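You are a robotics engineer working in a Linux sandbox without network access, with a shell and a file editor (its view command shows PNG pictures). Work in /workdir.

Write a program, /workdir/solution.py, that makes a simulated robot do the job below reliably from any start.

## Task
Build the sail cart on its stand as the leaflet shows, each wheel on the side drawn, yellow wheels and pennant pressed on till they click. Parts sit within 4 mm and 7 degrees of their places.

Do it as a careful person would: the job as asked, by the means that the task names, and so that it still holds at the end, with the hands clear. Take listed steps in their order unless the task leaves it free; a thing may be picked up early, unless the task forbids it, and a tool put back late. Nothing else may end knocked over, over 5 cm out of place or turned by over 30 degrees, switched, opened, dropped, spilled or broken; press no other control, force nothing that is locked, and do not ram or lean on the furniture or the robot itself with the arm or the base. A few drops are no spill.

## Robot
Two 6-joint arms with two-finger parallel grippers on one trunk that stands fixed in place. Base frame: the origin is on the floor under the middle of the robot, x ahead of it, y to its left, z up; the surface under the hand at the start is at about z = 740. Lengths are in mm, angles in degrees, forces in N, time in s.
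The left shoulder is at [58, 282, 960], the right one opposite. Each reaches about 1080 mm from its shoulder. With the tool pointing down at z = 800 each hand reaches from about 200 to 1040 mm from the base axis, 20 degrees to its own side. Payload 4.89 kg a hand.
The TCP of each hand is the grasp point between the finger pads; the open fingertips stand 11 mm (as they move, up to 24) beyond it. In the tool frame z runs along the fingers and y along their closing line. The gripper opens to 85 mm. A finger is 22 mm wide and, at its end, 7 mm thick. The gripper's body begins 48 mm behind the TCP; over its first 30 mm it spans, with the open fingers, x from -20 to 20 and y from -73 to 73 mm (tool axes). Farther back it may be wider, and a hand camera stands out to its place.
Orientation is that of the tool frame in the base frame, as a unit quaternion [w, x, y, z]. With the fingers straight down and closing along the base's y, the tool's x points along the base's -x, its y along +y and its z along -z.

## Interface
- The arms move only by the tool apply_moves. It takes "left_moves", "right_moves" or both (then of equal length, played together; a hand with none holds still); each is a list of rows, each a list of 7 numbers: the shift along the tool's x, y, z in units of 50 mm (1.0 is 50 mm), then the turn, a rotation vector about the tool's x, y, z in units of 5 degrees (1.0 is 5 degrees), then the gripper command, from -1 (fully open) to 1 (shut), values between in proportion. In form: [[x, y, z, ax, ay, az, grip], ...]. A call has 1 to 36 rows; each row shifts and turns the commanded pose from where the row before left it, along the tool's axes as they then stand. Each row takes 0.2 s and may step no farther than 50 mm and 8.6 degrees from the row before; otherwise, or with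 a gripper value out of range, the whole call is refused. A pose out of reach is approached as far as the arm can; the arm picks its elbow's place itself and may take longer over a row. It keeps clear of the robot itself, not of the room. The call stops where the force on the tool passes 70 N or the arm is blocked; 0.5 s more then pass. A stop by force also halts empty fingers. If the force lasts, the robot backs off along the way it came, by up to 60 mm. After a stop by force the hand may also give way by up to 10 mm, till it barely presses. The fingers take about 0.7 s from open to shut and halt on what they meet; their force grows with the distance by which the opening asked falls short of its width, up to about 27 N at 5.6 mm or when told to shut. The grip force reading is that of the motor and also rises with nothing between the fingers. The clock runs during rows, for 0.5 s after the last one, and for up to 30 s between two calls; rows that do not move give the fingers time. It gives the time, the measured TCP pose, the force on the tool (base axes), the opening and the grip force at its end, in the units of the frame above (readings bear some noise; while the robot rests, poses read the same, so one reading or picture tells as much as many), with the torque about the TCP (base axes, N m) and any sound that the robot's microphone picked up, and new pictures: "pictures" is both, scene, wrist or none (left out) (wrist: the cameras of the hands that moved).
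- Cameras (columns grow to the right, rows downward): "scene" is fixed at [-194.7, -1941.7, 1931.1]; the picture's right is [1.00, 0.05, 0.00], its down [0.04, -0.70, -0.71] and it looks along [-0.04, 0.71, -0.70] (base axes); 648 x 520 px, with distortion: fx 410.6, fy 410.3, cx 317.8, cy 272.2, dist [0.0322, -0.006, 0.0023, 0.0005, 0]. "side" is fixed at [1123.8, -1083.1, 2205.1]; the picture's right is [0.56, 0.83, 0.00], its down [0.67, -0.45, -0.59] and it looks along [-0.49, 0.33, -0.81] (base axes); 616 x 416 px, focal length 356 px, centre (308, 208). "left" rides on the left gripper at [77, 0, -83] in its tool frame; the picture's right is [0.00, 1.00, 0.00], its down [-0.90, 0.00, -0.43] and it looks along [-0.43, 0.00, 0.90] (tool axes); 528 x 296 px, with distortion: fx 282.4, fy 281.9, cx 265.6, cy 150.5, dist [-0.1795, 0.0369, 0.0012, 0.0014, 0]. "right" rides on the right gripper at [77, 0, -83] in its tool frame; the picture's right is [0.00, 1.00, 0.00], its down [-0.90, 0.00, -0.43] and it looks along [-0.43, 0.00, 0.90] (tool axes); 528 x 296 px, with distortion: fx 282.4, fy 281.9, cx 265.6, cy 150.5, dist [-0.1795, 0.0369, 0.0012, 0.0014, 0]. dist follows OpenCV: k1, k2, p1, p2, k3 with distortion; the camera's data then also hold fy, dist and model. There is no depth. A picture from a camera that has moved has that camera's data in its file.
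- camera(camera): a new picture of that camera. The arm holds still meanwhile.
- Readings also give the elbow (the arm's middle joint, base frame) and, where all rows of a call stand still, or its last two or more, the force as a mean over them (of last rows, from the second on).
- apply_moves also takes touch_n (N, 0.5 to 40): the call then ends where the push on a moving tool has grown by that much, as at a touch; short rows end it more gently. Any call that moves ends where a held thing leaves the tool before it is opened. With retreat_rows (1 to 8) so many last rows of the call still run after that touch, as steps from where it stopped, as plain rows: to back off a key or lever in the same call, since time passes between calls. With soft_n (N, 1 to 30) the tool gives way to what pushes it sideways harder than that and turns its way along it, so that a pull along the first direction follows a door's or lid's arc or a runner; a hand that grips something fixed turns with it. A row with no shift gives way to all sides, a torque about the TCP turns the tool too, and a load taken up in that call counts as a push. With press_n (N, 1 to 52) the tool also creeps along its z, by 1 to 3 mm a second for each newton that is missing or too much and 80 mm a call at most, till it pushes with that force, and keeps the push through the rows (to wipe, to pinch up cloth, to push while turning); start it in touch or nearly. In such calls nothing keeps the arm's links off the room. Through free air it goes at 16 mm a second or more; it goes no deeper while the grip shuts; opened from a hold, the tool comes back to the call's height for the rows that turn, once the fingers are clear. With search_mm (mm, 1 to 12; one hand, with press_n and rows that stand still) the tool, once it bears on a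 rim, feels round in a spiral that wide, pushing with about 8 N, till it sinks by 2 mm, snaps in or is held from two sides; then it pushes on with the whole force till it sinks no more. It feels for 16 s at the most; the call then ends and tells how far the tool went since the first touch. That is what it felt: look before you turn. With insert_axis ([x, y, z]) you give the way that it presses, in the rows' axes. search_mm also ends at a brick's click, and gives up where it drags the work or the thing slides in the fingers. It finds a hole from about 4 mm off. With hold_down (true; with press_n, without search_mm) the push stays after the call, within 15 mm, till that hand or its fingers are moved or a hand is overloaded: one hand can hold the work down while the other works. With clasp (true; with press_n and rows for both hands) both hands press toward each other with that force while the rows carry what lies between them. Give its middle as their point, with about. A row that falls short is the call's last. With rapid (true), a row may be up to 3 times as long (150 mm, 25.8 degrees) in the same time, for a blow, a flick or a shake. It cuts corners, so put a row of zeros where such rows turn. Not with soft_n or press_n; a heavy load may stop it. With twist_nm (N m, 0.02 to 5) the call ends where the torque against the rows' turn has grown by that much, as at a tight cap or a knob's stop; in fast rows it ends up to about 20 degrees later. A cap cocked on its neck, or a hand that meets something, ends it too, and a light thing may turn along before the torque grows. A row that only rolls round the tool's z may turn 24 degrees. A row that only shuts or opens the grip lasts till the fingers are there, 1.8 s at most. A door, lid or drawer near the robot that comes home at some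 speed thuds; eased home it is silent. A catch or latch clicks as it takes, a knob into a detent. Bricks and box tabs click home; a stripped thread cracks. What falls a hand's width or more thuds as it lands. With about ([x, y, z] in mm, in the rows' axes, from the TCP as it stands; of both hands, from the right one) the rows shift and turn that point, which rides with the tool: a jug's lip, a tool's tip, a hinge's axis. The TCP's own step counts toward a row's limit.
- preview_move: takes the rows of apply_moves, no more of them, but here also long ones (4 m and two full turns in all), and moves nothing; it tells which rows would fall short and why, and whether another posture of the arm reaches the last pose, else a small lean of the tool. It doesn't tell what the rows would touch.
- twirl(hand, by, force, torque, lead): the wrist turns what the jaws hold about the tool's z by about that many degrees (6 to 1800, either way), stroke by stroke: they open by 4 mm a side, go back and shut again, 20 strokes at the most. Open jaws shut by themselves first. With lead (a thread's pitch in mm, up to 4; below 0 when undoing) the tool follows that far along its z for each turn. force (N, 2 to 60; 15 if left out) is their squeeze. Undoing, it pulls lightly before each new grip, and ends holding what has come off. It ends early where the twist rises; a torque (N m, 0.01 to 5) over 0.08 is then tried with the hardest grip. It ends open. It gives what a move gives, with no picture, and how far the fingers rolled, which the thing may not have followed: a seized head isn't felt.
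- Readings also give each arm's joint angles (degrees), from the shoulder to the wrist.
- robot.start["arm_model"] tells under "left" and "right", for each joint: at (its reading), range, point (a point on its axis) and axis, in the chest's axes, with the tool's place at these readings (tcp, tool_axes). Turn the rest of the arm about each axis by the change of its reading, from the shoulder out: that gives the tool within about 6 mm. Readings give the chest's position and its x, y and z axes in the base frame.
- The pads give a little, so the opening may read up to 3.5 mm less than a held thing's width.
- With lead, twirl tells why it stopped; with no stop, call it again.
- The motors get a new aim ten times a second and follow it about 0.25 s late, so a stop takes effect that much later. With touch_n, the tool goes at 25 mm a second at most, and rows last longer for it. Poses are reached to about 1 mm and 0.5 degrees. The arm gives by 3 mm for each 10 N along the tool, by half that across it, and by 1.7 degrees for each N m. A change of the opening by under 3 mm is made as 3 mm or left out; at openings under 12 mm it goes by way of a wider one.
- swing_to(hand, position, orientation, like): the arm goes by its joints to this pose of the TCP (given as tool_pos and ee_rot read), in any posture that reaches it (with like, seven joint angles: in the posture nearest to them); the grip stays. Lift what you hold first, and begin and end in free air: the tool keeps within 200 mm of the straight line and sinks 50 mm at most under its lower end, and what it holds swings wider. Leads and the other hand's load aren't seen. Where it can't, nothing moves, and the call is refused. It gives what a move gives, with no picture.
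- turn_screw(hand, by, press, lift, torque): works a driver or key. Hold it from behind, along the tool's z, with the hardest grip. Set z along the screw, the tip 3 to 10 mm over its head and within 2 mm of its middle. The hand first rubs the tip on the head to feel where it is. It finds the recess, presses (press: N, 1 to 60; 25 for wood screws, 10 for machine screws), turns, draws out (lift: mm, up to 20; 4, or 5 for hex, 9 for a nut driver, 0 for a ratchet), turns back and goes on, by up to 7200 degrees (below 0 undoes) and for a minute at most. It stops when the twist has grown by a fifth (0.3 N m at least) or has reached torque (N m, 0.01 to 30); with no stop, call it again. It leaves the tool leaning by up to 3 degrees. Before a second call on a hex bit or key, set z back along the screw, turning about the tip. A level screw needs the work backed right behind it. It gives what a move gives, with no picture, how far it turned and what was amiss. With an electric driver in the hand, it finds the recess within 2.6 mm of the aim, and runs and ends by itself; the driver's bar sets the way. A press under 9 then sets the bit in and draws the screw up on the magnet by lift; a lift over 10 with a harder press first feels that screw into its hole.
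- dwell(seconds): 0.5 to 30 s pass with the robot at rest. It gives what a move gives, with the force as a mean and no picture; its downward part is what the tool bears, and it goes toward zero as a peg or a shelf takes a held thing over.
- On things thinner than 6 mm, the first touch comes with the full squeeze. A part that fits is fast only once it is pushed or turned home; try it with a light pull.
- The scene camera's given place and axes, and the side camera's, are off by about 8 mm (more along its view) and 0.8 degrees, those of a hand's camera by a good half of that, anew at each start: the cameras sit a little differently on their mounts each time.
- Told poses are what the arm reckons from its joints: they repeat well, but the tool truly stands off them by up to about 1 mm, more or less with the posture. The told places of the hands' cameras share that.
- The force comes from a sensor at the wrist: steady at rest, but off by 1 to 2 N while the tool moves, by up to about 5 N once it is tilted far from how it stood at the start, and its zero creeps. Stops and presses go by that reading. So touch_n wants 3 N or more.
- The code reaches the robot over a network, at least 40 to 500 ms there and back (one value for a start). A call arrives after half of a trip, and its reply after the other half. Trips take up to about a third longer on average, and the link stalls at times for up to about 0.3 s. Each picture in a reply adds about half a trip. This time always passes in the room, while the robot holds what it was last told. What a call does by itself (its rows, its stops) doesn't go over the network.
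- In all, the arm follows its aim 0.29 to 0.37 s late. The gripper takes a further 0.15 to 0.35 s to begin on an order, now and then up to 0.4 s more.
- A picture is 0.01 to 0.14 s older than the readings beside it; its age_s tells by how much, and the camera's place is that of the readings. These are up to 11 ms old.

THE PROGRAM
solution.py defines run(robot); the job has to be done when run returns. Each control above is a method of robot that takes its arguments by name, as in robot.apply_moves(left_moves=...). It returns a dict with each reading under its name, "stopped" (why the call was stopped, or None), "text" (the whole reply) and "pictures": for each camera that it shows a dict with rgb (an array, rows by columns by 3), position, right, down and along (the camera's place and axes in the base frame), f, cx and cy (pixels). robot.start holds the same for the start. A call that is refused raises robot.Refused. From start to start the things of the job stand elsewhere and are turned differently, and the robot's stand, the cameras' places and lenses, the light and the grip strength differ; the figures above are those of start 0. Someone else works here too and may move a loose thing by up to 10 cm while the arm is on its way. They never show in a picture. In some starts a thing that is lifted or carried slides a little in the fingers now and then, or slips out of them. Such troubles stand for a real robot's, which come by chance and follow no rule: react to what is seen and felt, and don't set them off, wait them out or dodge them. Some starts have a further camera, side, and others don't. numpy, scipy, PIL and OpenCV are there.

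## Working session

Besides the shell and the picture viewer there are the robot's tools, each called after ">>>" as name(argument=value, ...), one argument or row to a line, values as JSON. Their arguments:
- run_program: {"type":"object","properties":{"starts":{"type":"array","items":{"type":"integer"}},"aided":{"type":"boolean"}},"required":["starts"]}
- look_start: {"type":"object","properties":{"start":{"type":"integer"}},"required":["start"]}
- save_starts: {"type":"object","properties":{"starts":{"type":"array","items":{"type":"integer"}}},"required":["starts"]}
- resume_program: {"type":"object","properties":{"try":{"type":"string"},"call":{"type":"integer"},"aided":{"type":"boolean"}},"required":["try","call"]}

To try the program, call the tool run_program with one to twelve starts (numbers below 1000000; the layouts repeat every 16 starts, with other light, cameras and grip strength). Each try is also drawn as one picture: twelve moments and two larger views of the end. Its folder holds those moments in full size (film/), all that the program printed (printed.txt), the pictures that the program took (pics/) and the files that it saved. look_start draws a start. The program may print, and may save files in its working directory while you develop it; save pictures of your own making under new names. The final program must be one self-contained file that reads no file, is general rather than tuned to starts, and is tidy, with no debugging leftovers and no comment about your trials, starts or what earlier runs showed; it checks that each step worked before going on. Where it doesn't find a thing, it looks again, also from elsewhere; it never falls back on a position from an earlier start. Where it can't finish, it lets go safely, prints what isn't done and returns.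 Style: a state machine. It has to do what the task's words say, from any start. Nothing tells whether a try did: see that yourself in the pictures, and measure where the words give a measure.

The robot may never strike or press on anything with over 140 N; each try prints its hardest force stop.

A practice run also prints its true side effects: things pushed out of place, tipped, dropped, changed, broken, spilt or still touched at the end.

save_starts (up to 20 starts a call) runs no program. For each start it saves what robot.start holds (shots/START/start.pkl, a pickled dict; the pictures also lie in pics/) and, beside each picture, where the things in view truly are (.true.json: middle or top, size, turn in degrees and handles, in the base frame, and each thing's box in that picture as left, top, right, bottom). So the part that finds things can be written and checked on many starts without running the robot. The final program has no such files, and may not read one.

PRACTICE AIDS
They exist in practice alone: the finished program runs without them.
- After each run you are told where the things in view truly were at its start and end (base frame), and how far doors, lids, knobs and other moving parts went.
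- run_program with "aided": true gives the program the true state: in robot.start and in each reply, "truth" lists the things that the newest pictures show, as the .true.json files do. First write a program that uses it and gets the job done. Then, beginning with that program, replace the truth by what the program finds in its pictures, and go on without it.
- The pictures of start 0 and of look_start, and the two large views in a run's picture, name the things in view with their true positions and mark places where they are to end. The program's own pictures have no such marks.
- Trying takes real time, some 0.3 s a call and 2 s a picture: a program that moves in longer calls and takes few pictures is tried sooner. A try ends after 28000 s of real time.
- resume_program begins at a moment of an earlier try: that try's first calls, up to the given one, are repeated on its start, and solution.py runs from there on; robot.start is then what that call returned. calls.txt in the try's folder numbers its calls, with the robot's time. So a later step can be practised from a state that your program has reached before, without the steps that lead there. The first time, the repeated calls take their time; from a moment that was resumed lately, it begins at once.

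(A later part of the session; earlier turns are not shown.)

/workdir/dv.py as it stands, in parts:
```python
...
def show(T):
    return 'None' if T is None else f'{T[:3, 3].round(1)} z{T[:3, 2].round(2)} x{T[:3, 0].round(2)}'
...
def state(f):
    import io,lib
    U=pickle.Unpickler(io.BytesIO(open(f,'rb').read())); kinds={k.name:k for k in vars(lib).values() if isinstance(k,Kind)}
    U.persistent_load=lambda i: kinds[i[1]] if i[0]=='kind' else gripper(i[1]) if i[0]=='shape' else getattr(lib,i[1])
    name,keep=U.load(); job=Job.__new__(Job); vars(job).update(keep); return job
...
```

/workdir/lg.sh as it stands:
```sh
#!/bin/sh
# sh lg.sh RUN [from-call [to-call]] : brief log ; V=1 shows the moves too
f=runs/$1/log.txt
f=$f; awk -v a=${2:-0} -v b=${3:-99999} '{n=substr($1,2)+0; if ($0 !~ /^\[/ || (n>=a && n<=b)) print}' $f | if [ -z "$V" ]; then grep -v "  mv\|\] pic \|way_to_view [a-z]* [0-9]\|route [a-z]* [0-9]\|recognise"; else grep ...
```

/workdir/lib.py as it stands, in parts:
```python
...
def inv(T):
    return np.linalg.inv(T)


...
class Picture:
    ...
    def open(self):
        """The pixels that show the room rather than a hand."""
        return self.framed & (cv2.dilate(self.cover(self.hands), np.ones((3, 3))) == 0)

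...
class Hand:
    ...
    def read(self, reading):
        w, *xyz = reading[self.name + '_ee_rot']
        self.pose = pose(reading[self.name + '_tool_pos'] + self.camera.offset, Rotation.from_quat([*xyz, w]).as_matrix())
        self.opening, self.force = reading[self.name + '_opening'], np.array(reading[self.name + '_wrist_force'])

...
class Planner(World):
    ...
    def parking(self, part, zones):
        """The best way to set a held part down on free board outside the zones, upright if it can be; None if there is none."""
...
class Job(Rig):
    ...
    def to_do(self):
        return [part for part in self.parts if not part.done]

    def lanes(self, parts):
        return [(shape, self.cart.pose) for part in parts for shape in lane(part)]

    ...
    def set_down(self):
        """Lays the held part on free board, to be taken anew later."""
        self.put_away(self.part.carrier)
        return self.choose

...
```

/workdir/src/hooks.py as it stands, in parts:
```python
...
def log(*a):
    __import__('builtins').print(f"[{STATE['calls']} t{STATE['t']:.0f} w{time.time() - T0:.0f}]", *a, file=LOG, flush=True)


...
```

View /workdir/runs/014_start5/film.png

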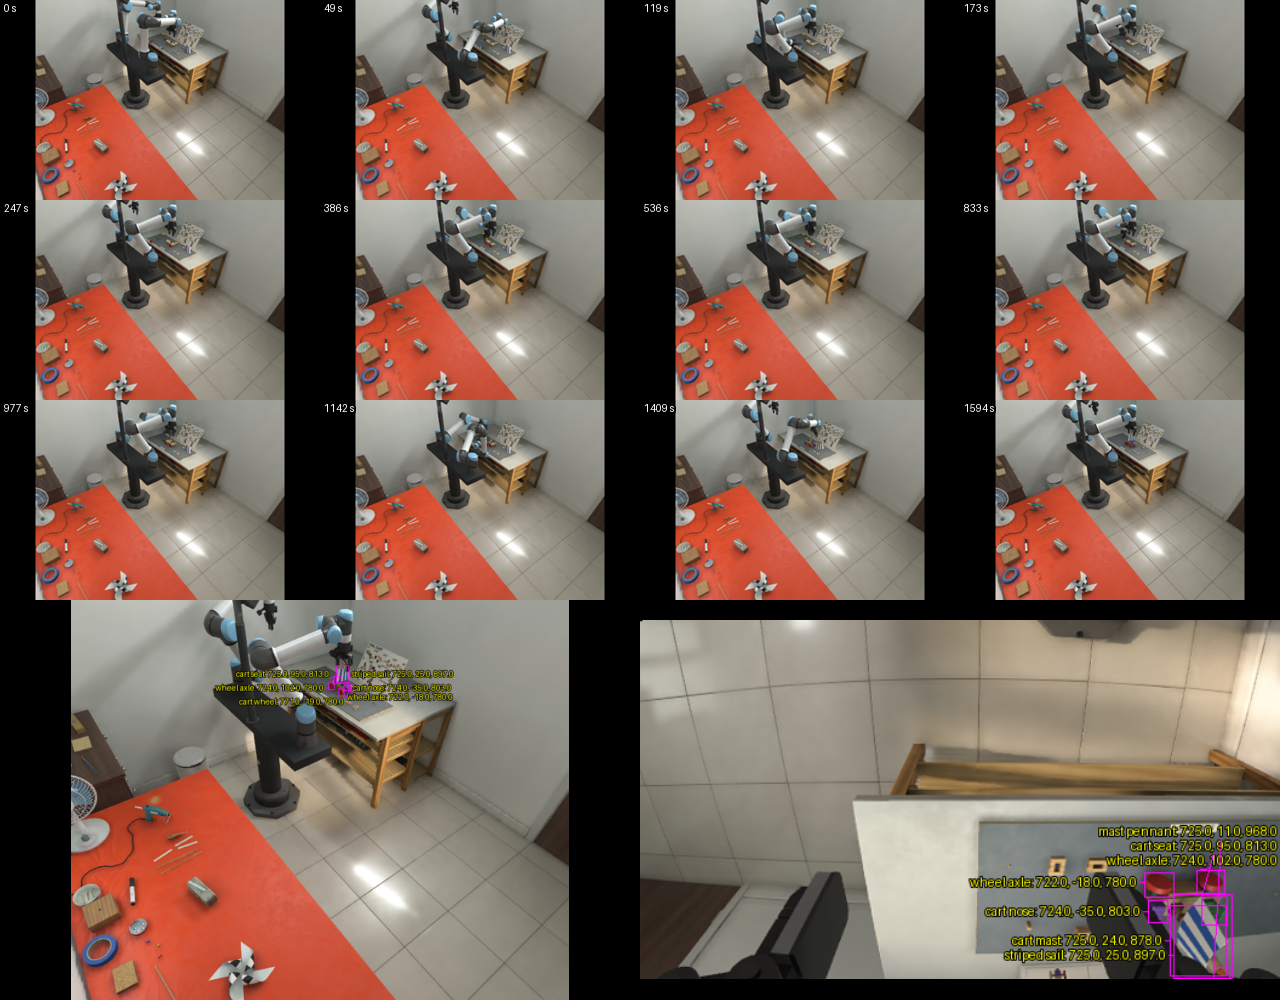

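```bash
cd /workdir; W=230 V=1 sh lg.sh 014_start4 230 248 | grep -v "\] pic\|mv . [0-9][0-9]"; W=230 V=1 sh lg.sh 014_start4 259 263 | grep -v "\] pic"; echo; W=230 V=1 sh lg.sh 014_start6 209 220 | grep -v "\] pic"; echo;  W=230 V=1 sh lg.sh 014_start11 214 224 | grep -v "\] pic"
```

```text
[230] relocate bead 0.83 [654.6 33.8 781.7] z[1. 0.01 0.01] x[ 0.01 -1. 0.03] (0.2s)
[230] moved [ 0.2 0.08 -0.12] [-0.02 2.06 -0.05] [50, 51]
[230] measure True [-0.01 -0.05 0.16 -2.16 -1.17 -0. ] cart [ 1.01 0.13 -0.1 0.14 -0.01 0.05] base [ 1.26 3. 0. 2.54 -0.64 -0. ]
[230] short 0.2
[230] STATE choose bead#2
[230] STATE inspect bead#3
[233] mv l 1 [ 337.73 398.15 1200.52] err [0.1 0.2 0. ] 0.0 F [-0.3 0.2 0.5] op 85.2
[239] relocate bead 0.83 [770.6 418.3 752.2] z[ 0. -0.01 1. ] x[ 0.99 0.12 -0. ] (0.2s)
[239] moved [-0.07 0.26 1.18] [0.02 0.55 0.01] [52, 53]
[239] STATE plan bead#3
[239] plan_pick bead l (2, 2, 0) w14 z[ 0. 0. -1.] c0.5 lean1 (2.9s)
[239] STATE pick bead#3
[240] mv l 1 [734.03 384.05 814.42] err [ 0.19 0.06 -0.02] 0.1 F [-0.3 1.1 -0.8] op 27.6
[243] still_there bead True (0.0s)
[243] relocate bead 0.84 [770.4 418.3 752.2] z[-0.01 -0.01 1. ] x[ 1. -0.06 0.01] (0.1s)
[243] moved [-0.21 -0.02 0.01] [-0.19 -0.4 -0. ] [54, 52, 53]
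[244] mv l 3 [769.83 418.05 795.92] err [-0.34 0.08 -0.28] 0.2 F [0.4 0.2 1.1] op 27.6
[245] mv l 4 {'touch_n': 8} [770.83 418.15 784.42] err [0.6 0.09 0.22] 0.2 F [0. 0.3 0.6] op 27.6
[246] mv l 1 [771.63 417.15 790.82] err [ 1.4 -0.91 6.62] 0.3 F [-0.4 0.7 5.9] op 0.0
[246] TEXT stops so far: 1, the hardest at 70 N | stopped in row 1 (left hand): the force on the tool passed its limit at 70 N (the readings are from after the stop); the commanded pose is now the measured one
[247] mv l 1 [770.33 417.35 790.02] err [-1.3 0.2 -0.8] 0.1 F [0.1 0.8 0.1] op 20.0
[247] TEXT stops so far: 1, the hardest at 70 N
[247] TROUBLE the bead is not between the fingers
[247] STATE recover bead#3
[248] mv l 5 [769.93 417.25 821.62] err [-0.87 -0.27 -0.64] 0.3 F [ 0.2 0.8 -0.4] op 20.0
[248] TEXT stops so far: 1, the hardest at 70 N
[248] STATE choose bead#3
[248] STATE inspect bead#3
[259] still_there bead True (0.0s)
[259] relocate bead 0.82 [770.2 422. 752.1] z[-0.01 0. 1. ] x[1. 0.04 0.01] (0.0s)
[259] moved [-0.08 -0.04 -0.21] [-0.09 -0.39 0. ] [57, 55, 56]
[260] mv l 3 [769.63 421.85 796.02] err [-0.13 -0.33 -0.06] 0.3 F [-0.2 0.3 1.1] op 28.4
[260] TEXT stops so far: 1, the hardest at 70 N
[261] mv l 4 {'touch_n': 8} [769.83 422.15 784.12] err [-0.06 0.01 0.04] 0.3 F [0.2 0.1 0.7] op 28.4
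[261] TEXT stops so far: 1, the hardest at 70 N
[262] mv l 1 [769.53 421.75 786.92] err [-0.36 -0.39 2.84] 0.4 F [0.6 0.2 1.2] op 0.0
[262] TEXT stops so far: 1, the hardest at 70 N | stopped in row 1 (left hand): the held thing left the tool; the commanded pose is now the measured one
[263] mv l 1 [769.53 421.75 786.92] err [0. 0. 0.] 0.1 F [0.4 0.1 0.2] op 20.0
[263] TEXT stops so far: 1, the hardest at 70 N
[263] TROUBLE the bead is not between the fingers
[263] STATE recover bead#3

[210] mv l 23 [709.47 404.19 825.09] err [ 0.2 -0.38 0.6 ] 0.2 F [-0.2 -1.2 2.1] op 85.2
[211] relocate bead 0.81 [691.4 425.5 751.1] z[-0.01 -0.02 1. ] x[1. 0.04 0.01] (0.0s)
[211] moved [-0.36 -0.05 0.02] [ 0.07 -0.03 -0. ] [47, 48]
[211] STATE plan bead#2
[211] plan_pick bead l (2, 2, 0) w14 z[ 0. 0. -1.] c0.5 lean1 (3.0s)
[211] STATE pick bead#2
[212] mv l 1 [709.47 404.19 824.99] err [ 0.1 -0.19 0.2 ] 0.1 F [-0.1 -1.1 2.1] op 28.1
[214] mv l 34 [690.67 424.49 820.79] err [-0.37 0.37 -0.24] 0.3 F [-0.9 -0.2 0.2] op 28.1
[215] still_there bead True (0.0s)
[215] relocate bead 0.79 [691.7 425.4 751.1] z[-0. -0.02 1. ] x[1. 0.04 0.01] (0.3s)
[215] moved [ 0.29 -0.1 -0.01] [-0.13 0.04 0. ] [49, 47, 48]
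[216] mv l 3 [691.47 424.59 795.29] err [-0.03 -0.03 0.26] 0.2 F [-0.9 0. 0.3] op 28.1
[217] mv l 5 {'touch_n': 8} [691.77 424.49 783.29] err [ 0.21 -0.34 0.26] 0.2 F [-0.9 0. 0.5] op 28.1
[218] mv l 1 [691.67 424.89 790.09] err [0.11 0.06 7.06] 0.3 F [-1.4 0.7 5.5] op 0.0
[218] TEXT stops so far: 1, the hardest at 70 N | stopped in row 1 (left hand): the force on the tool passed its limit at 70 N (the readings are from after the stop); the commanded pose is now the measured one
[219] mv l 1 [691.37 424.89 789.59] err [-0.3 0. -0.5] 0.1 F [-0.3 0.4 -0.7] op 19.9
[219] TEXT stops so far: 1, the hardest at 70 N
[219] TROUBLE the bead is not between the fingers
[219] STATE recover bead#2
[220] mv l 5 [690.37 424.49 820.19] err [-0.49 0.19 -0.72] 0.2 F [-1.1 0.2 -0.1] op 19.9
[220] TEXT stops so far: 1, the hardest at 70 N
[220] STATE choose bead#2
[220] STATE inspect bead#2

[214] mv l 20 [675.36 250.48 823.75] err [ 0.18 -0.43 0.17] 0.3 F [0.8 2. 0.4] op 85.1
[215] relocate bead 0.70 [698.5 249.5 751.2] z[ 0.02 -0.04 1. ] x[0.68 0.73 0.01] (0.2s)
[215] moved [ 0.14 -0.15 0.52] [ 0.24 -0.57 -0.03] [47, 48]
[215] STATE plan bead#2
[215] plan_pick bead l (2, 2, 0) w14 z[ 0. 0. -1.] c0.5 lean2 (3.0s)
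[215] STATE pick bead#2
[216] mv l 1 [675.56 250.48 823.95] err [ 0.29 -0.21 0.29] 0.2 F [ 0.9 1.4 -0.2] op 28.5
[218] mv l 8 [699.56 246.58 820.95] err [-0.33 -0.21 -0.13] 0.1 F [-0.3 1.9 0.4] op 28.5
[219] still_there bead True (0.0s)
[219] relocate bead 0.75 [698.5 249.5 751.3] z[ 0.01 -0.04 1. ] x[0.67 0.74 0.02] (0.3s)
[219] moved [-0.07 -0.05 0.1 ] [ 0.13 -0.63 -0.03] [49, 47, 48]
[220] mv l 3 [699.16 247.68 795.25] err [0.28 0.02 0.05] 0.3 F [-0.5 0.3 0.7] op 28.5
[221] mv l 5 {'touch_n': 8} [698.96 247.68 783.15] err [ 0.19 -0.47 -0.06] 0.2 F [-0.1 0.9 1.3] op 28.5
[222] mv l 1 [698.56 247.28 786.65] err [-0.21 -0.87 3.44] 0.2 F [-0.6 0.9 2.1] op 0.0
[222] TEXT stopped in row 1 (left hand): the held thing left the tool; the commanded pose is now the measured one
[223] mv l 1 [698.66 247.28 785.55] err [ 0.1 0. -1.1] 0.0 F [-0.7 1.2 0.7] op 20.0
[223] TROUBLE the bead is not between the fingers
[223] STATE recover bead#2
[224] mv l 6 [700.16 246.78 820.35] err [ 0.43 0.09 -0.67] 0.2 F [-0.7 0.6 -0.1] op 20.0
[224] STATE choose bead#2
[224] STATE inspect bead#2
```

```bash
cd /workdir; cat > t16.py <<'E'
import re,glob,sys
for f in sorted(glob.glob('runs/01[24]_start*/log.txt')):
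    L=open(f).read().split('\n'); fam=None
    for i,l in enumerate(L):
        if 'plan_pick bead' in l: fam=l.split('plan_pick bead')[1].split('(',1)[1].rsplit('(',1)[0]
        if 'STATE pick bead' in l:
            seg=[]
            for m in L[i+1:]:
                if 'STATE' in m: break
                seg.append(m)
            t=[k for k,m in enumerate(seg) if 'touch_n' in m]
            if not t: continue
            rel=[m for m in seg if 'relocate' in m][-1]
            nxt=[m for m in seg[t[0]+1:] if ' mv ' in m][0]
            g=lambda m: re.findall(r'\[([-\d. ]+)\]',m.split(']',1)[1])
            print(f[5:16].ljust(12),fam[:40].ljust(40),'bead',' '.join(g(rel)[0].split()[2:]),'tcp',g(seg[t[0]])[0].split()[2],'rise',g(nxt)[1].split()[2],'op',nxt.split('op')[-1],'FAIL' if any('TROUBLE' in m for m in seg) else '')
E
python3 t16.py
```

```text
Traceback (most recent call last):
  File "/workdir/t16.py", line 16, in <module>
    print(f[5:16].ljust(12),fam[:40].ljust(40),'bead',' '.join(g(rel)[0].split()[2:]),'tcp',g(seg[t[0]])[0].split()[2],'rise',g(nxt)[1].split()[2],'op',nxt.split('op')[-1],'FAIL' if any('TROUBLE' in m for m in seg) else '')
                            ~~~^^^^^
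TypeError: 'NoneType' object is not subscriptable
```

```bash
cd /workdir; sed -i "s/if 'plan_pick bead' in l: fam=.*/if 'plan_pick bead' in l or 'plan_pick' in l and ' w14' in l: fam=l.split('plan_pick')[1].replace(' bead','').rsplit('(',1)[0]/; s/fam=None/fam=''/" t16.py; python3 t16.py | tr -s ' '
```

```text
012_start0/ bead 750.9 tcp 783.12 rise 0.4 op 14.0 
012_start0/ r (2, 7, 8.5) w14 z[-1. 0. -0.3] c3. bead 750.8 tcp 773.32 rise 0.45 op 13.6 
012_start0/ l (2, 7, 8.5) w14 z[ 0.9 0. -0.5] c3. bead 751.1 tcp 776.62 rise 0.11 op 13.2 
012_start1/ r (2, 7, 8.5) w14 z[ 0.9 0. -0.5] c2. bead 751. tcp 843.17 rise 66.37 op 0.0 FAIL
012_start1/ r (2, 7, 8.5) w14 z[ 0.9 0. -0.5] c3. bead 751.3 tcp 833.17 rise 56.17 op 0.0 FAIL
012_start1/ r (2, 7, 8.5) w14 z[ 0.9 0. -0.5] c3. bead 750.8 tcp 841.87 rise 65.44 op 0.0 FAIL
012_start1/ r (2, 7, 8.5) w14 z[ 0.9 0. -0.5] c3. bead 751.4 tcp 842.07 rise 64.96 op 0.0 FAIL
012_start1/ r (2, 7, 8.5) w14 z[ 0.9 0. -0.5] c2. bead 751.7 tcp 777.27 rise -0.11 op 13.5 
012_start1/ r (2, 7, 8.5) w14 z[ 0.9 0. -0.5] c2. bead 751.2 tcp 847.67 rise 70.9 op 0.0 FAIL
012_start1/ l (2, 7, 8.5) w14 z[-0.9 0. -0.5] c3. bead 751.3 tcp 776.52 rise -0.53 op 13.2 
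012_start1/ l (2, 7, 8.5) w14 z[-0.9 0. -0.5] c3. bead 751.2 tcp 776.22 rise -0.36 op 14.0 
012_start10 l (2, 2, 0) w14 z[ 0. 0. -1.] c0.6 lea bead 751.3 tcp 783.08 rise -0.19 op 13.3 
012_start12 l (2, 2, 0) w14 z[ 0. 0. -1.] c0.6 lea bead 750.8 tcp 782.61 rise -0.1 op 12.8 
012_start12 l (2, 7, 8.5) w14 z[-0.9 0. -0.5] c3. bead 751.2 tcp 777.01 rise 0.38 op 12.8 
012_start13 l (2, 2, 0) w14 z[ 0. 0. -1.] c0.6 lea bead 750.9 tcp 782.32 rise -0.5 op 13.6 
012_start13 l (2, 7, 8.5) w14 z[-0.9 0. -0.5] c3. bead 751.3 tcp 776.82 rise 0.07 op 12.8 
012_start13 l (1, 7, 8.5) w14 z[-1. 0. -0.] c1.3 l bead 782.7 tcp 800.52 rise -0.16 op 13.6 
012_start13 l (1, 7, 8.5) w14 z[-1. 0. -0.] c1.6 l bead 802.2 tcp 818.52 rise 0.47 op 13.3 
014_start11 l (2, 2, 0) w14 z[ 0. 0. -1.] c0.5 lea bead 751.3 tcp 783.15 rise 3.44 op 0.0 FAIL
014_start11 l (2, 2, 0) w14 z[ 0. 0. -1.] c0.5 lea bead 751.2 tcp 782.75 rise -0.27 op 14.1 
014_start11 r (2, 2, 0) w14 z[ 0. 0. -1.] c0.5 lea bead 751. tcp 782.93 rise -0.05 op 13.6 
014_start13 l (2, 2, 0) w14 z[ 0. 0. -1.] c0.5 lea bead 750.7 tcp 782.64 rise 0.07 op 13.3 
014_start13 l (2, 7, 8.5) w14 z[-0.9 0. -0.5] c2. bead 751. tcp 776.54 rise 0.06 op 13.3 
014_start14 l (0, 4.5, 6) w14 z[-1. 0. -0.] c2.6 l bead 747.1 tcp 766.79 rise -0.24 op 13.2 
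014_start14 l (2, 7, 8.5) w14 z[-0.7 0. -0.7] c2. bead 740.2 tcp 767.69 rise -0.29 op 13.2 
014_start15 l (2, 7, 8.5) w14 z[-0.9 0. -0.5] c4. bead 751.1 tcp 776.6 rise -0.19 op 12.7 
014_start15 r (2, 7, 8.5) w14 z[ 0.9 0. -0.5] c3. bead 750.7 tcp 776.08 rise -0.29 op 13.7 
014_start3/ l (2, 2, 0) w14 z[ 0. 0. -1.] c0.5 lea bead 750.8 tcp 782.68 rise -0.05 op 13.1 
014_start3/ l (2, 2, 0) w14 z[ 0. 0. -1.] c0.5 lea bead 739.6 tcp 771.98 rise 0.52 op 14.1 
014_start4/ r (2, 7, 8.5) w14 z[ 0.9 0. -0.5] c2. bead 751.2 tcp 777.39 rise 0.15 op 13.6 
014_start4/ l (2, 2, 0) w14 z[ 0. 0. -1.] c0.5 lea bead 752.2 tcp 784.42 rise 6.62 op 0.0 FAIL
014_start4/ l (2, 2, 0) w14 z[ 0. 0. -1.] c0.5 lea bead 752.1 tcp 784.12 rise 2.84 op 0.0 FAIL
014_start4/ l (2, 2, 0) w14 z[ 0. 0. -1.] c0.5 lea bead 752.2 tcp 784.42 rise 2.77 op 0.0 FAIL
014_start4/ l (2, 2, 0) w14 z[ 0. 0. -1.] c0.5 lea bead 751.8 tcp 784.22 rise 6.88 op 0.0 FAIL
014_start4/ l (2, 2, 0) w14 z[ 0. 0. -1.] c0.5 lea bead 751.2 tcp 783.12 rise -0.06 op 13.2 
014_start5/ l (2, 2, 0) w14 z[ 0. 0. -1.] c0.5 lea bead 750.8 tcp 782.4 rise -0.41 op 12.9 
014_start5/ l (2, 2, 0) w14 z[ 0. 0. -1.] c0.5 lea bead 750.6 tcp 782.3 rise -0.29 op 13.6 
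014_start6/ l (2, 2, 0) w14 z[ 0. 0. -1.] c0.5 lea bead 751.1 tcp 783.29 rise 7.06 op 0.0 FAIL
014_start6/ l (2, 2, 0) w14 z[ 0. 0. -1.] c0.5 lea bead 751.3 tcp 782.99 rise -0.27 op 13.7 
014_start6/ l (2, 2, 0) w14 z[ 0. 0. -1.] c0.5 lea bead 751. tcp 782.59 rise -0.46 op 13.9 
014_start7/ l (0, 4.5, 6) w14 z[-1. 0. -0.] c2.3 l bead 746.7 tcp 767.11 rise 0.42 op 12.8 
014_start7/ r (2, 2, 0) w14 z[ 0. 0. -1.] c0.5 lea bead 750.8 tcp 783.48 rise 0.68 op 13.6 
014_start8/ l (2, 2, 0) w14 z[ 0.3 0. -1. ] c0.6 bead 751.1 tcp 782.26 rise 0.07 op 13.2 
014_start8/ l (2, 7, 8.5) w14 z[-0.9 0. -0.5] c4. bead 751.1 tcp 776.66 rise -0.11 op 13.7 
014_start9/ l (2, 2, 0) w14 z[ 0. 0. -1.] c0.5 lea bead 751.3 tcp 783.51 rise 0.23 op 14.0 
014_start9/ l (2, 2, 0) w14 z[ 0. 0. -1.] c0.5 lea bead 751. tcp 782.61 rise -0.32 op 14.0 
```

```bash
cd /workdir; sh lg.sh 014_start2 121 140 | head -24; ls runs/014_start2/s01[34]*; cat > t17.py <<'E'
from dv import *
j=state(sorted(glob.glob('runs/014_start2/s*set_down.pkl'))[0])
p=j.part; print(show(p.pose),p.grasp.family,p.grasp.width,show(inv(p.place)),show(p.carrier.pose)); print(p.kind.rests)
print(j.parking(p,j.lanes(j.to_do())))
E
python3 t17.py
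```

```text
[121] relocate axle 0.84 [720.5 -15.5 780.1] z[1. 0.01 0.02] x[ 0.01 -1. 0. ] (0.1s)
[121] moved [-0.47 -0.22 -0.59] [ 0. -0.81 0.51] [30, 31]
[121] measure True [ 0.2 0.59 -1.44 0.75 -0.38 0. ] cart [ 0.07 0.26 -0.01 0.17 0.05 0.33]
[121] short 1.4
[121] STATE choose axle#0
[121] STATE inspect yellow wheel#4
[129] relocate yellow wheel 0.76 [601.8 118.1 749.5] z[-0.37 0.02 0.93] x[ 0.93 -0.03 0.37] (0.4s)
[129] moved [ 0.16 -0.07 0.28] [-1.68 0.48 -0.68] [32, 33]
[129] STATE plan yellow wheel#4
[129] STATE pick yellow wheel#4
[135] still_there yellow wheel True (0.0s)
[135] relocate yellow wheel 0.82 [601.8 118.1 749.2] z[-0.38 0.01 0.93] x[ 0.93 -0.03 0.38] (0.1s)
[135] moved [-0.09 -0.17 -0.25] [ 0.8 -0.28 0.33] [34, 32, 33]
[139] STATE set_down yellow wheel#4
[139] parking yellow wheel None (0.1s)
[139] TROUBLE no place to set the yellow wheel down
[139] STATE recover yellow wheel#4
[140] STATE set_down yellow wheel#4
[140] parking yellow wheel None (0.1s)
[140] TROUBLE no place to set the yellow wheel down
[140] STATE recover yellow wheel#4
[140] STATE set_down yellow wheel#4
[140] parking yellow wheel None (0.1s)
[140] TROUBLE no place to set the yellow wheel down
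runs/014_start2/s0139_recover.pkl
runs/014_start2/s0139_set_down.pkl
runs/014_start2/s0140_recover.pkl
runs/014_start2/s0140_set_down.pkl
[601.7 118.1 769.6] z[-0.38  0.01  0.93] x[ 0.93 -0.03  0.38] (0, 4.5, 0) 52 [ 3.1 -2.1 21.9] z[-0.22  0.13 -0.97] x[ 0.84 -0.48 -0.26] [596.2 116.  791.1] z[ 0.16  0.13 -0.98] x[ 0.86 -0.51  0.07]
[[ 0.  0.  1.]
 [ 0.  0. -1.]
 [ 1.  0.  0.]]
None
```

```bash
cd /workdir; grep -c search_mm runs/014_*/log.txt | tr '\n' ' '; W=210 sh lg.sh 014_start8 700 790 | grep -v "relocate\|still_there\|plan_"; W=250 V=1 sh lg.sh 014_start8 760 765 | grep "mv\|TEXT"
```

```text
runs/014_start11/log.txt:0 runs/014_start13/log.txt:0 runs/014_start14/log.txt:0 runs/014_start15/log.txt:0 runs/014_start2/log.txt:0 runs/014_start3/log.txt:0 runs/014_start4/log.txt:0 runs/014_start5/log.txt:0 runs/014_start6/log.txt:0 runs/014_start7/log.txt:0 runs/014_start8/log.txt:2 runs/014_start9/log.txt:1 [700] moved [-0.42 0.16 -0.39] [ 0.69 0.01 -0.28] [135, 136]
[700] STATE plan pennant#10
[700] STATE pick pennant#10
[706] moved [ 0.11 0.14 -0.01] [ 0.32 -0.13 -0.18] [137, 135, 136]
[710] STATE carry pennant#10
[712] STATE hand_over pennant#10
[716] moved [ 0.95 0.73 -1.74] [ 0.75 -0.61 -0.89] [138, 139]
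[721] moved [ 0.19 0.19 -0.01] [-0.03 -0.07 0.22] [140, 141, 139]
[726] STATE carry pennant#10
[730] STATE align pennant#10
[739] moved [ 0.58 0.23 -0.67] [ 0.02 0.62 -0.07] [142, 143, 144]
[739] moved [ 0.6 -1.19 -0.06] [ 0.12 1.06 -0.08] [142, 143, 144]
[739] measure True [ 3.63 -2.94 17.95 0.42 2.6 -0.83] cart [ 2.18 -0.64 0.15 0.75 0.2 0.13] base [ 1.48 0.08 -0.59 -0.82 -0.58 -0.39]
[739] STATE carry pennant#10
[743] STATE align pennant#10
[751] moved [-0.35 0.09 -0.27] [-0.05 -0.33 -0.01] [145, 146, 147]
[751] moved [-0.34 -0.14 0.11] [ 0.02 -0.03 0.27] [145, 146, 147]
[751] measure True [ 0.43 -1.16 17.33 0.55 0.02 -0.35] cart [ 2.23 -0.64 0.31 0.41 0.24 0.09] base [ 2.18 -0.09 -0.89 -0.96 -0.66 -0.39]
[751] STATE insert pennant#10
[763] TEXT stopped in row 4 (left hand): the force on the tool changed by as much as was asked
[763] short 9.5
[764] TEXT the left tool went since the first touch: [0.0, -1.5, 0.0]
[764] short 9.0
[764] TROUBLE the pennant does not go in
[764] STATE recover pennant#10
[765] STATE carry pennant#10
[767] STATE align pennant#10
[774] moved [-0.7 0.18 0.72] [-0.11 -0.37 -0.25] [148, 149, 150]
[774] moved [-0.41 0.04 0.28] [-0.16 0.9 0.02] [148, 149, 150]
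[774] measure True [ 0.62 2.07 14.69 -0.34 0.41 0.22] cart [ 2.34 -0.44 -0.65 0.21 0.36 0.1 ] base [ 0.06 -0.08 0.67 -0.1 -0.32 -0.56]
[774] STATE insert pennant#10
[786] short 2.5
[787] short 1.3
[760] mv l 2 [678.42 -51.09 992.76] err [-0.07 -0.5 0.25] 0.3 F [0.7 0.8 0. ] op 1.9
[761] mv l 2 [678.42 -51.09 993.76] err [-0.08 -0.51 0.05] 0.2 F [ 1.2 1.2 -0.1] op 1.9
[762] mv l 2 [678.82 -49.69 992.76] err [0.33 0.9 0.25] 0.2 F [ 1.2 0.9 -0.3] op 1.9
[763] mv l 7 {'touch_n': 3.5} [678.62 -49.79 992.36] err [0.03 0.4 6.73] 0.2 F [0.8 0.8 1. ] op 1.9
[763] TEXT stopped in row 4 (left hand): the force on the tool changed by as much as was asked
[764] mv l 3 {'press_n': 6, 'search_mm': 2.5, 'insert_axis': [-0.24997097209357963, 0.0023052294516196963, 0.9682505868977118]} [678.72 -51.19 991.96] err [ 0.1 -1.4 -0.4] 1.4 F [1. 0.8 5.8] op 1.9
[764] TEXT the left tool went since the first touch: [0.0, -1.5, 0.0]
[765] mv l 3 [678.22 -50.29 997.76] err [-0.34 0.25 -2.25] 1.2 F [ 1.1 1.2 -0.8] op 1.9
```

```bash
cd /workdir; for s in 3 4 5 6 7 8 9 11 13 14 15; do echo -n "$s: "; awk '/STATE/{st=substr($5,1,2); p=$NF; sub(/.*#/,"",p)} /measure/{s=$0; sub(/.*cart \[ */,"",s); split(s,a," "); printf "%s%s:%.1f ", st,p,a[1]}' runs/014_start$s/log.txt; echo; done
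```

```text
3: al0:0.2 ch0:0.7 al1:1.1 ch1:0.7 al2:0.8 ch2:0.6 al3:0.8 al3:0.9 ch3:0.8 al4:0.8 ch4:1.6 al5:1.8 ch5:3.4 al6:3.1 ch6:3.0 al7:3.0 ch7:2.9 al8:2.8 ch8:3.0 al9:2.6 ch9:2.7 al10:2.6 ch10:2.8 
4: al0:-0.4 ch0:0.2 al1:0.2 ch1:0.8 al2:0.7 ch2:1.0 pi3:0.0 pi3:0.0 al3:1.2 ch3:1.2 al4:1.1 ch4:1.6 al5:1.7 ch5:2.9 al6:2.9 ch6:2.8 al7:3.0 ch7:2.9 al8:2.9 ch8:2.9 al9:3.7 ch9:3.4 al10:3.1 ch10:3.3 
5: al0:0.1 ch0:-0.3 al1:0.5 ch1:1.1 al2:1.1 ch2:0.9 al3:1.2 ch3:1.2 al4:1.2 ch4:2.4 al5:2.8 ch5:3.1 al6:3.4 ch6:3.2 al7:3.1 ch7:3.2 al8:3.2 ch8:3.1 al9:3.1 ch9:3.2 al10:3.0 ch10:3.3 
6: al0:-0.1 ch0:-0.2 al1:0.3 ch1:0.8 pi2:0.0 al2:1.1 ch2:0.7 al3:1.0 ch3:0.8 al4:1.0 ch4:1.9 al5:2.0 ch5:3.4 al6:3.2 ch6:3.2 al7:3.1 ch7:3.6 al8:3.7 ch8:3.3 al9:3.4 ch9:3.5 al10:3.6 ch10:3.8 
7: al0:0.2 ch0:0.3 al1:0.4 ch1:-0.3 al2:-0.6 ch2:-0.5 al3:-0.5 ch3:-0.7 al4:-0.9 ch4:-0.3 al5:0.2 ch5:1.1 al6:1.3 ch6:1.3 al7:1.3 ch7:1.4 al8:1.4 ch8:2.0 al9:2.5 ch9:2.0 al10:2.0 ch10:2.1 
8: al0:-0.4 ch0:-0.7 al1:-0.3 ch1:0.6 al2:0.8 ch2:0.8 al3:0.9 ch3:0.6 al4:0.5 ch4:1.1 al5:1.3 ch5:2.2 al6:1.9 in6:0.0 ch6:2.8 al7:2.6 ch7:2.6 al8:2.7 ch8:2.2 al9:2.3 ch9:2.4 al10:2.2 al10:2.2 al10:2.3 ch10:2.4 
9: al0:-0.2 ch0:-1.3 al1:-1.1 ch1:-1.3 al2:-1.9 ch2:-1.5 al3:-1.3 al3:-1.4 ch3:-1.1 al4:-1.2 ch4:-1.0 al5:-0.6 ch5:0.1 al6:0.5 ch6:0.3 al7:0.2 ch7:0.2 al8:0.8 in8:0.0 ch8:0.3 al9:0.2 ch9:0.3 al10:-0.0 al10:0.1 ch10:0.6 
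11: al0:-0.3 ch0:-0.7 al1:-0.3 ch1:-0.1 pi2:0.0 al2:0.1 ch2:-0.2 al3:0.1 ch3:-0.2 al4:-0.2 ch4:-1.8 al5:-1.9 ch5:-1.0 al6:-1.1 ch6:-1.4 al7:-1.0 ch7:-0.9 al8:-1.1 ch8:-0.8 al9:-0.2 ch9:-0.9 al10:-1.2 ch10:-0.3 
13: al0:-0.1 ch0:-1.6 al1:-0.8 ch1:-0.1 al2:-0.2 ch2:0.1 al3:0.0 ch3:0.1 al4:0.3 al4:0.2 ch4:1.1 al5:1.4 ch5:1.8 al6:1.9 ch6:1.9 al7:2.1 ch7:1.9 al8:2.0 ch8:2.1 al9:2.3 ch9:2.1 al10:1.6 ch10:1.5 
14: al0:0.1 ch0:0.4 al1:0.6 ch1:0.7 al2:0.4 ch2:0.8 al3:0.7 ch3:0.5 al4:0.5 ch4:0.1 al5:0.7 ch5:2.2 al6:2.5 ch6:2.5 al7:2.4 ch7:2.3 al8:2.5 ch8:2.2 al9:2.1 ch9:2.1 al10:2.2 ch10:2.5 
15: al0:-0.5 ch0:-0.4 al1:-0.7 ch1:0.3 al2:0.5 ch2:0.6 al3:1.0 ch3:0.8 al4:0.8 ch4:1.1 al5:1.4 ch5:1.7 al6:1.8 ch6:1.9 al7:1.6 ch7:1.9 al8:2.3 ch8:2.1 al9:2.2 ch9:2.2 al10:1.9 ch10:2.0 
```

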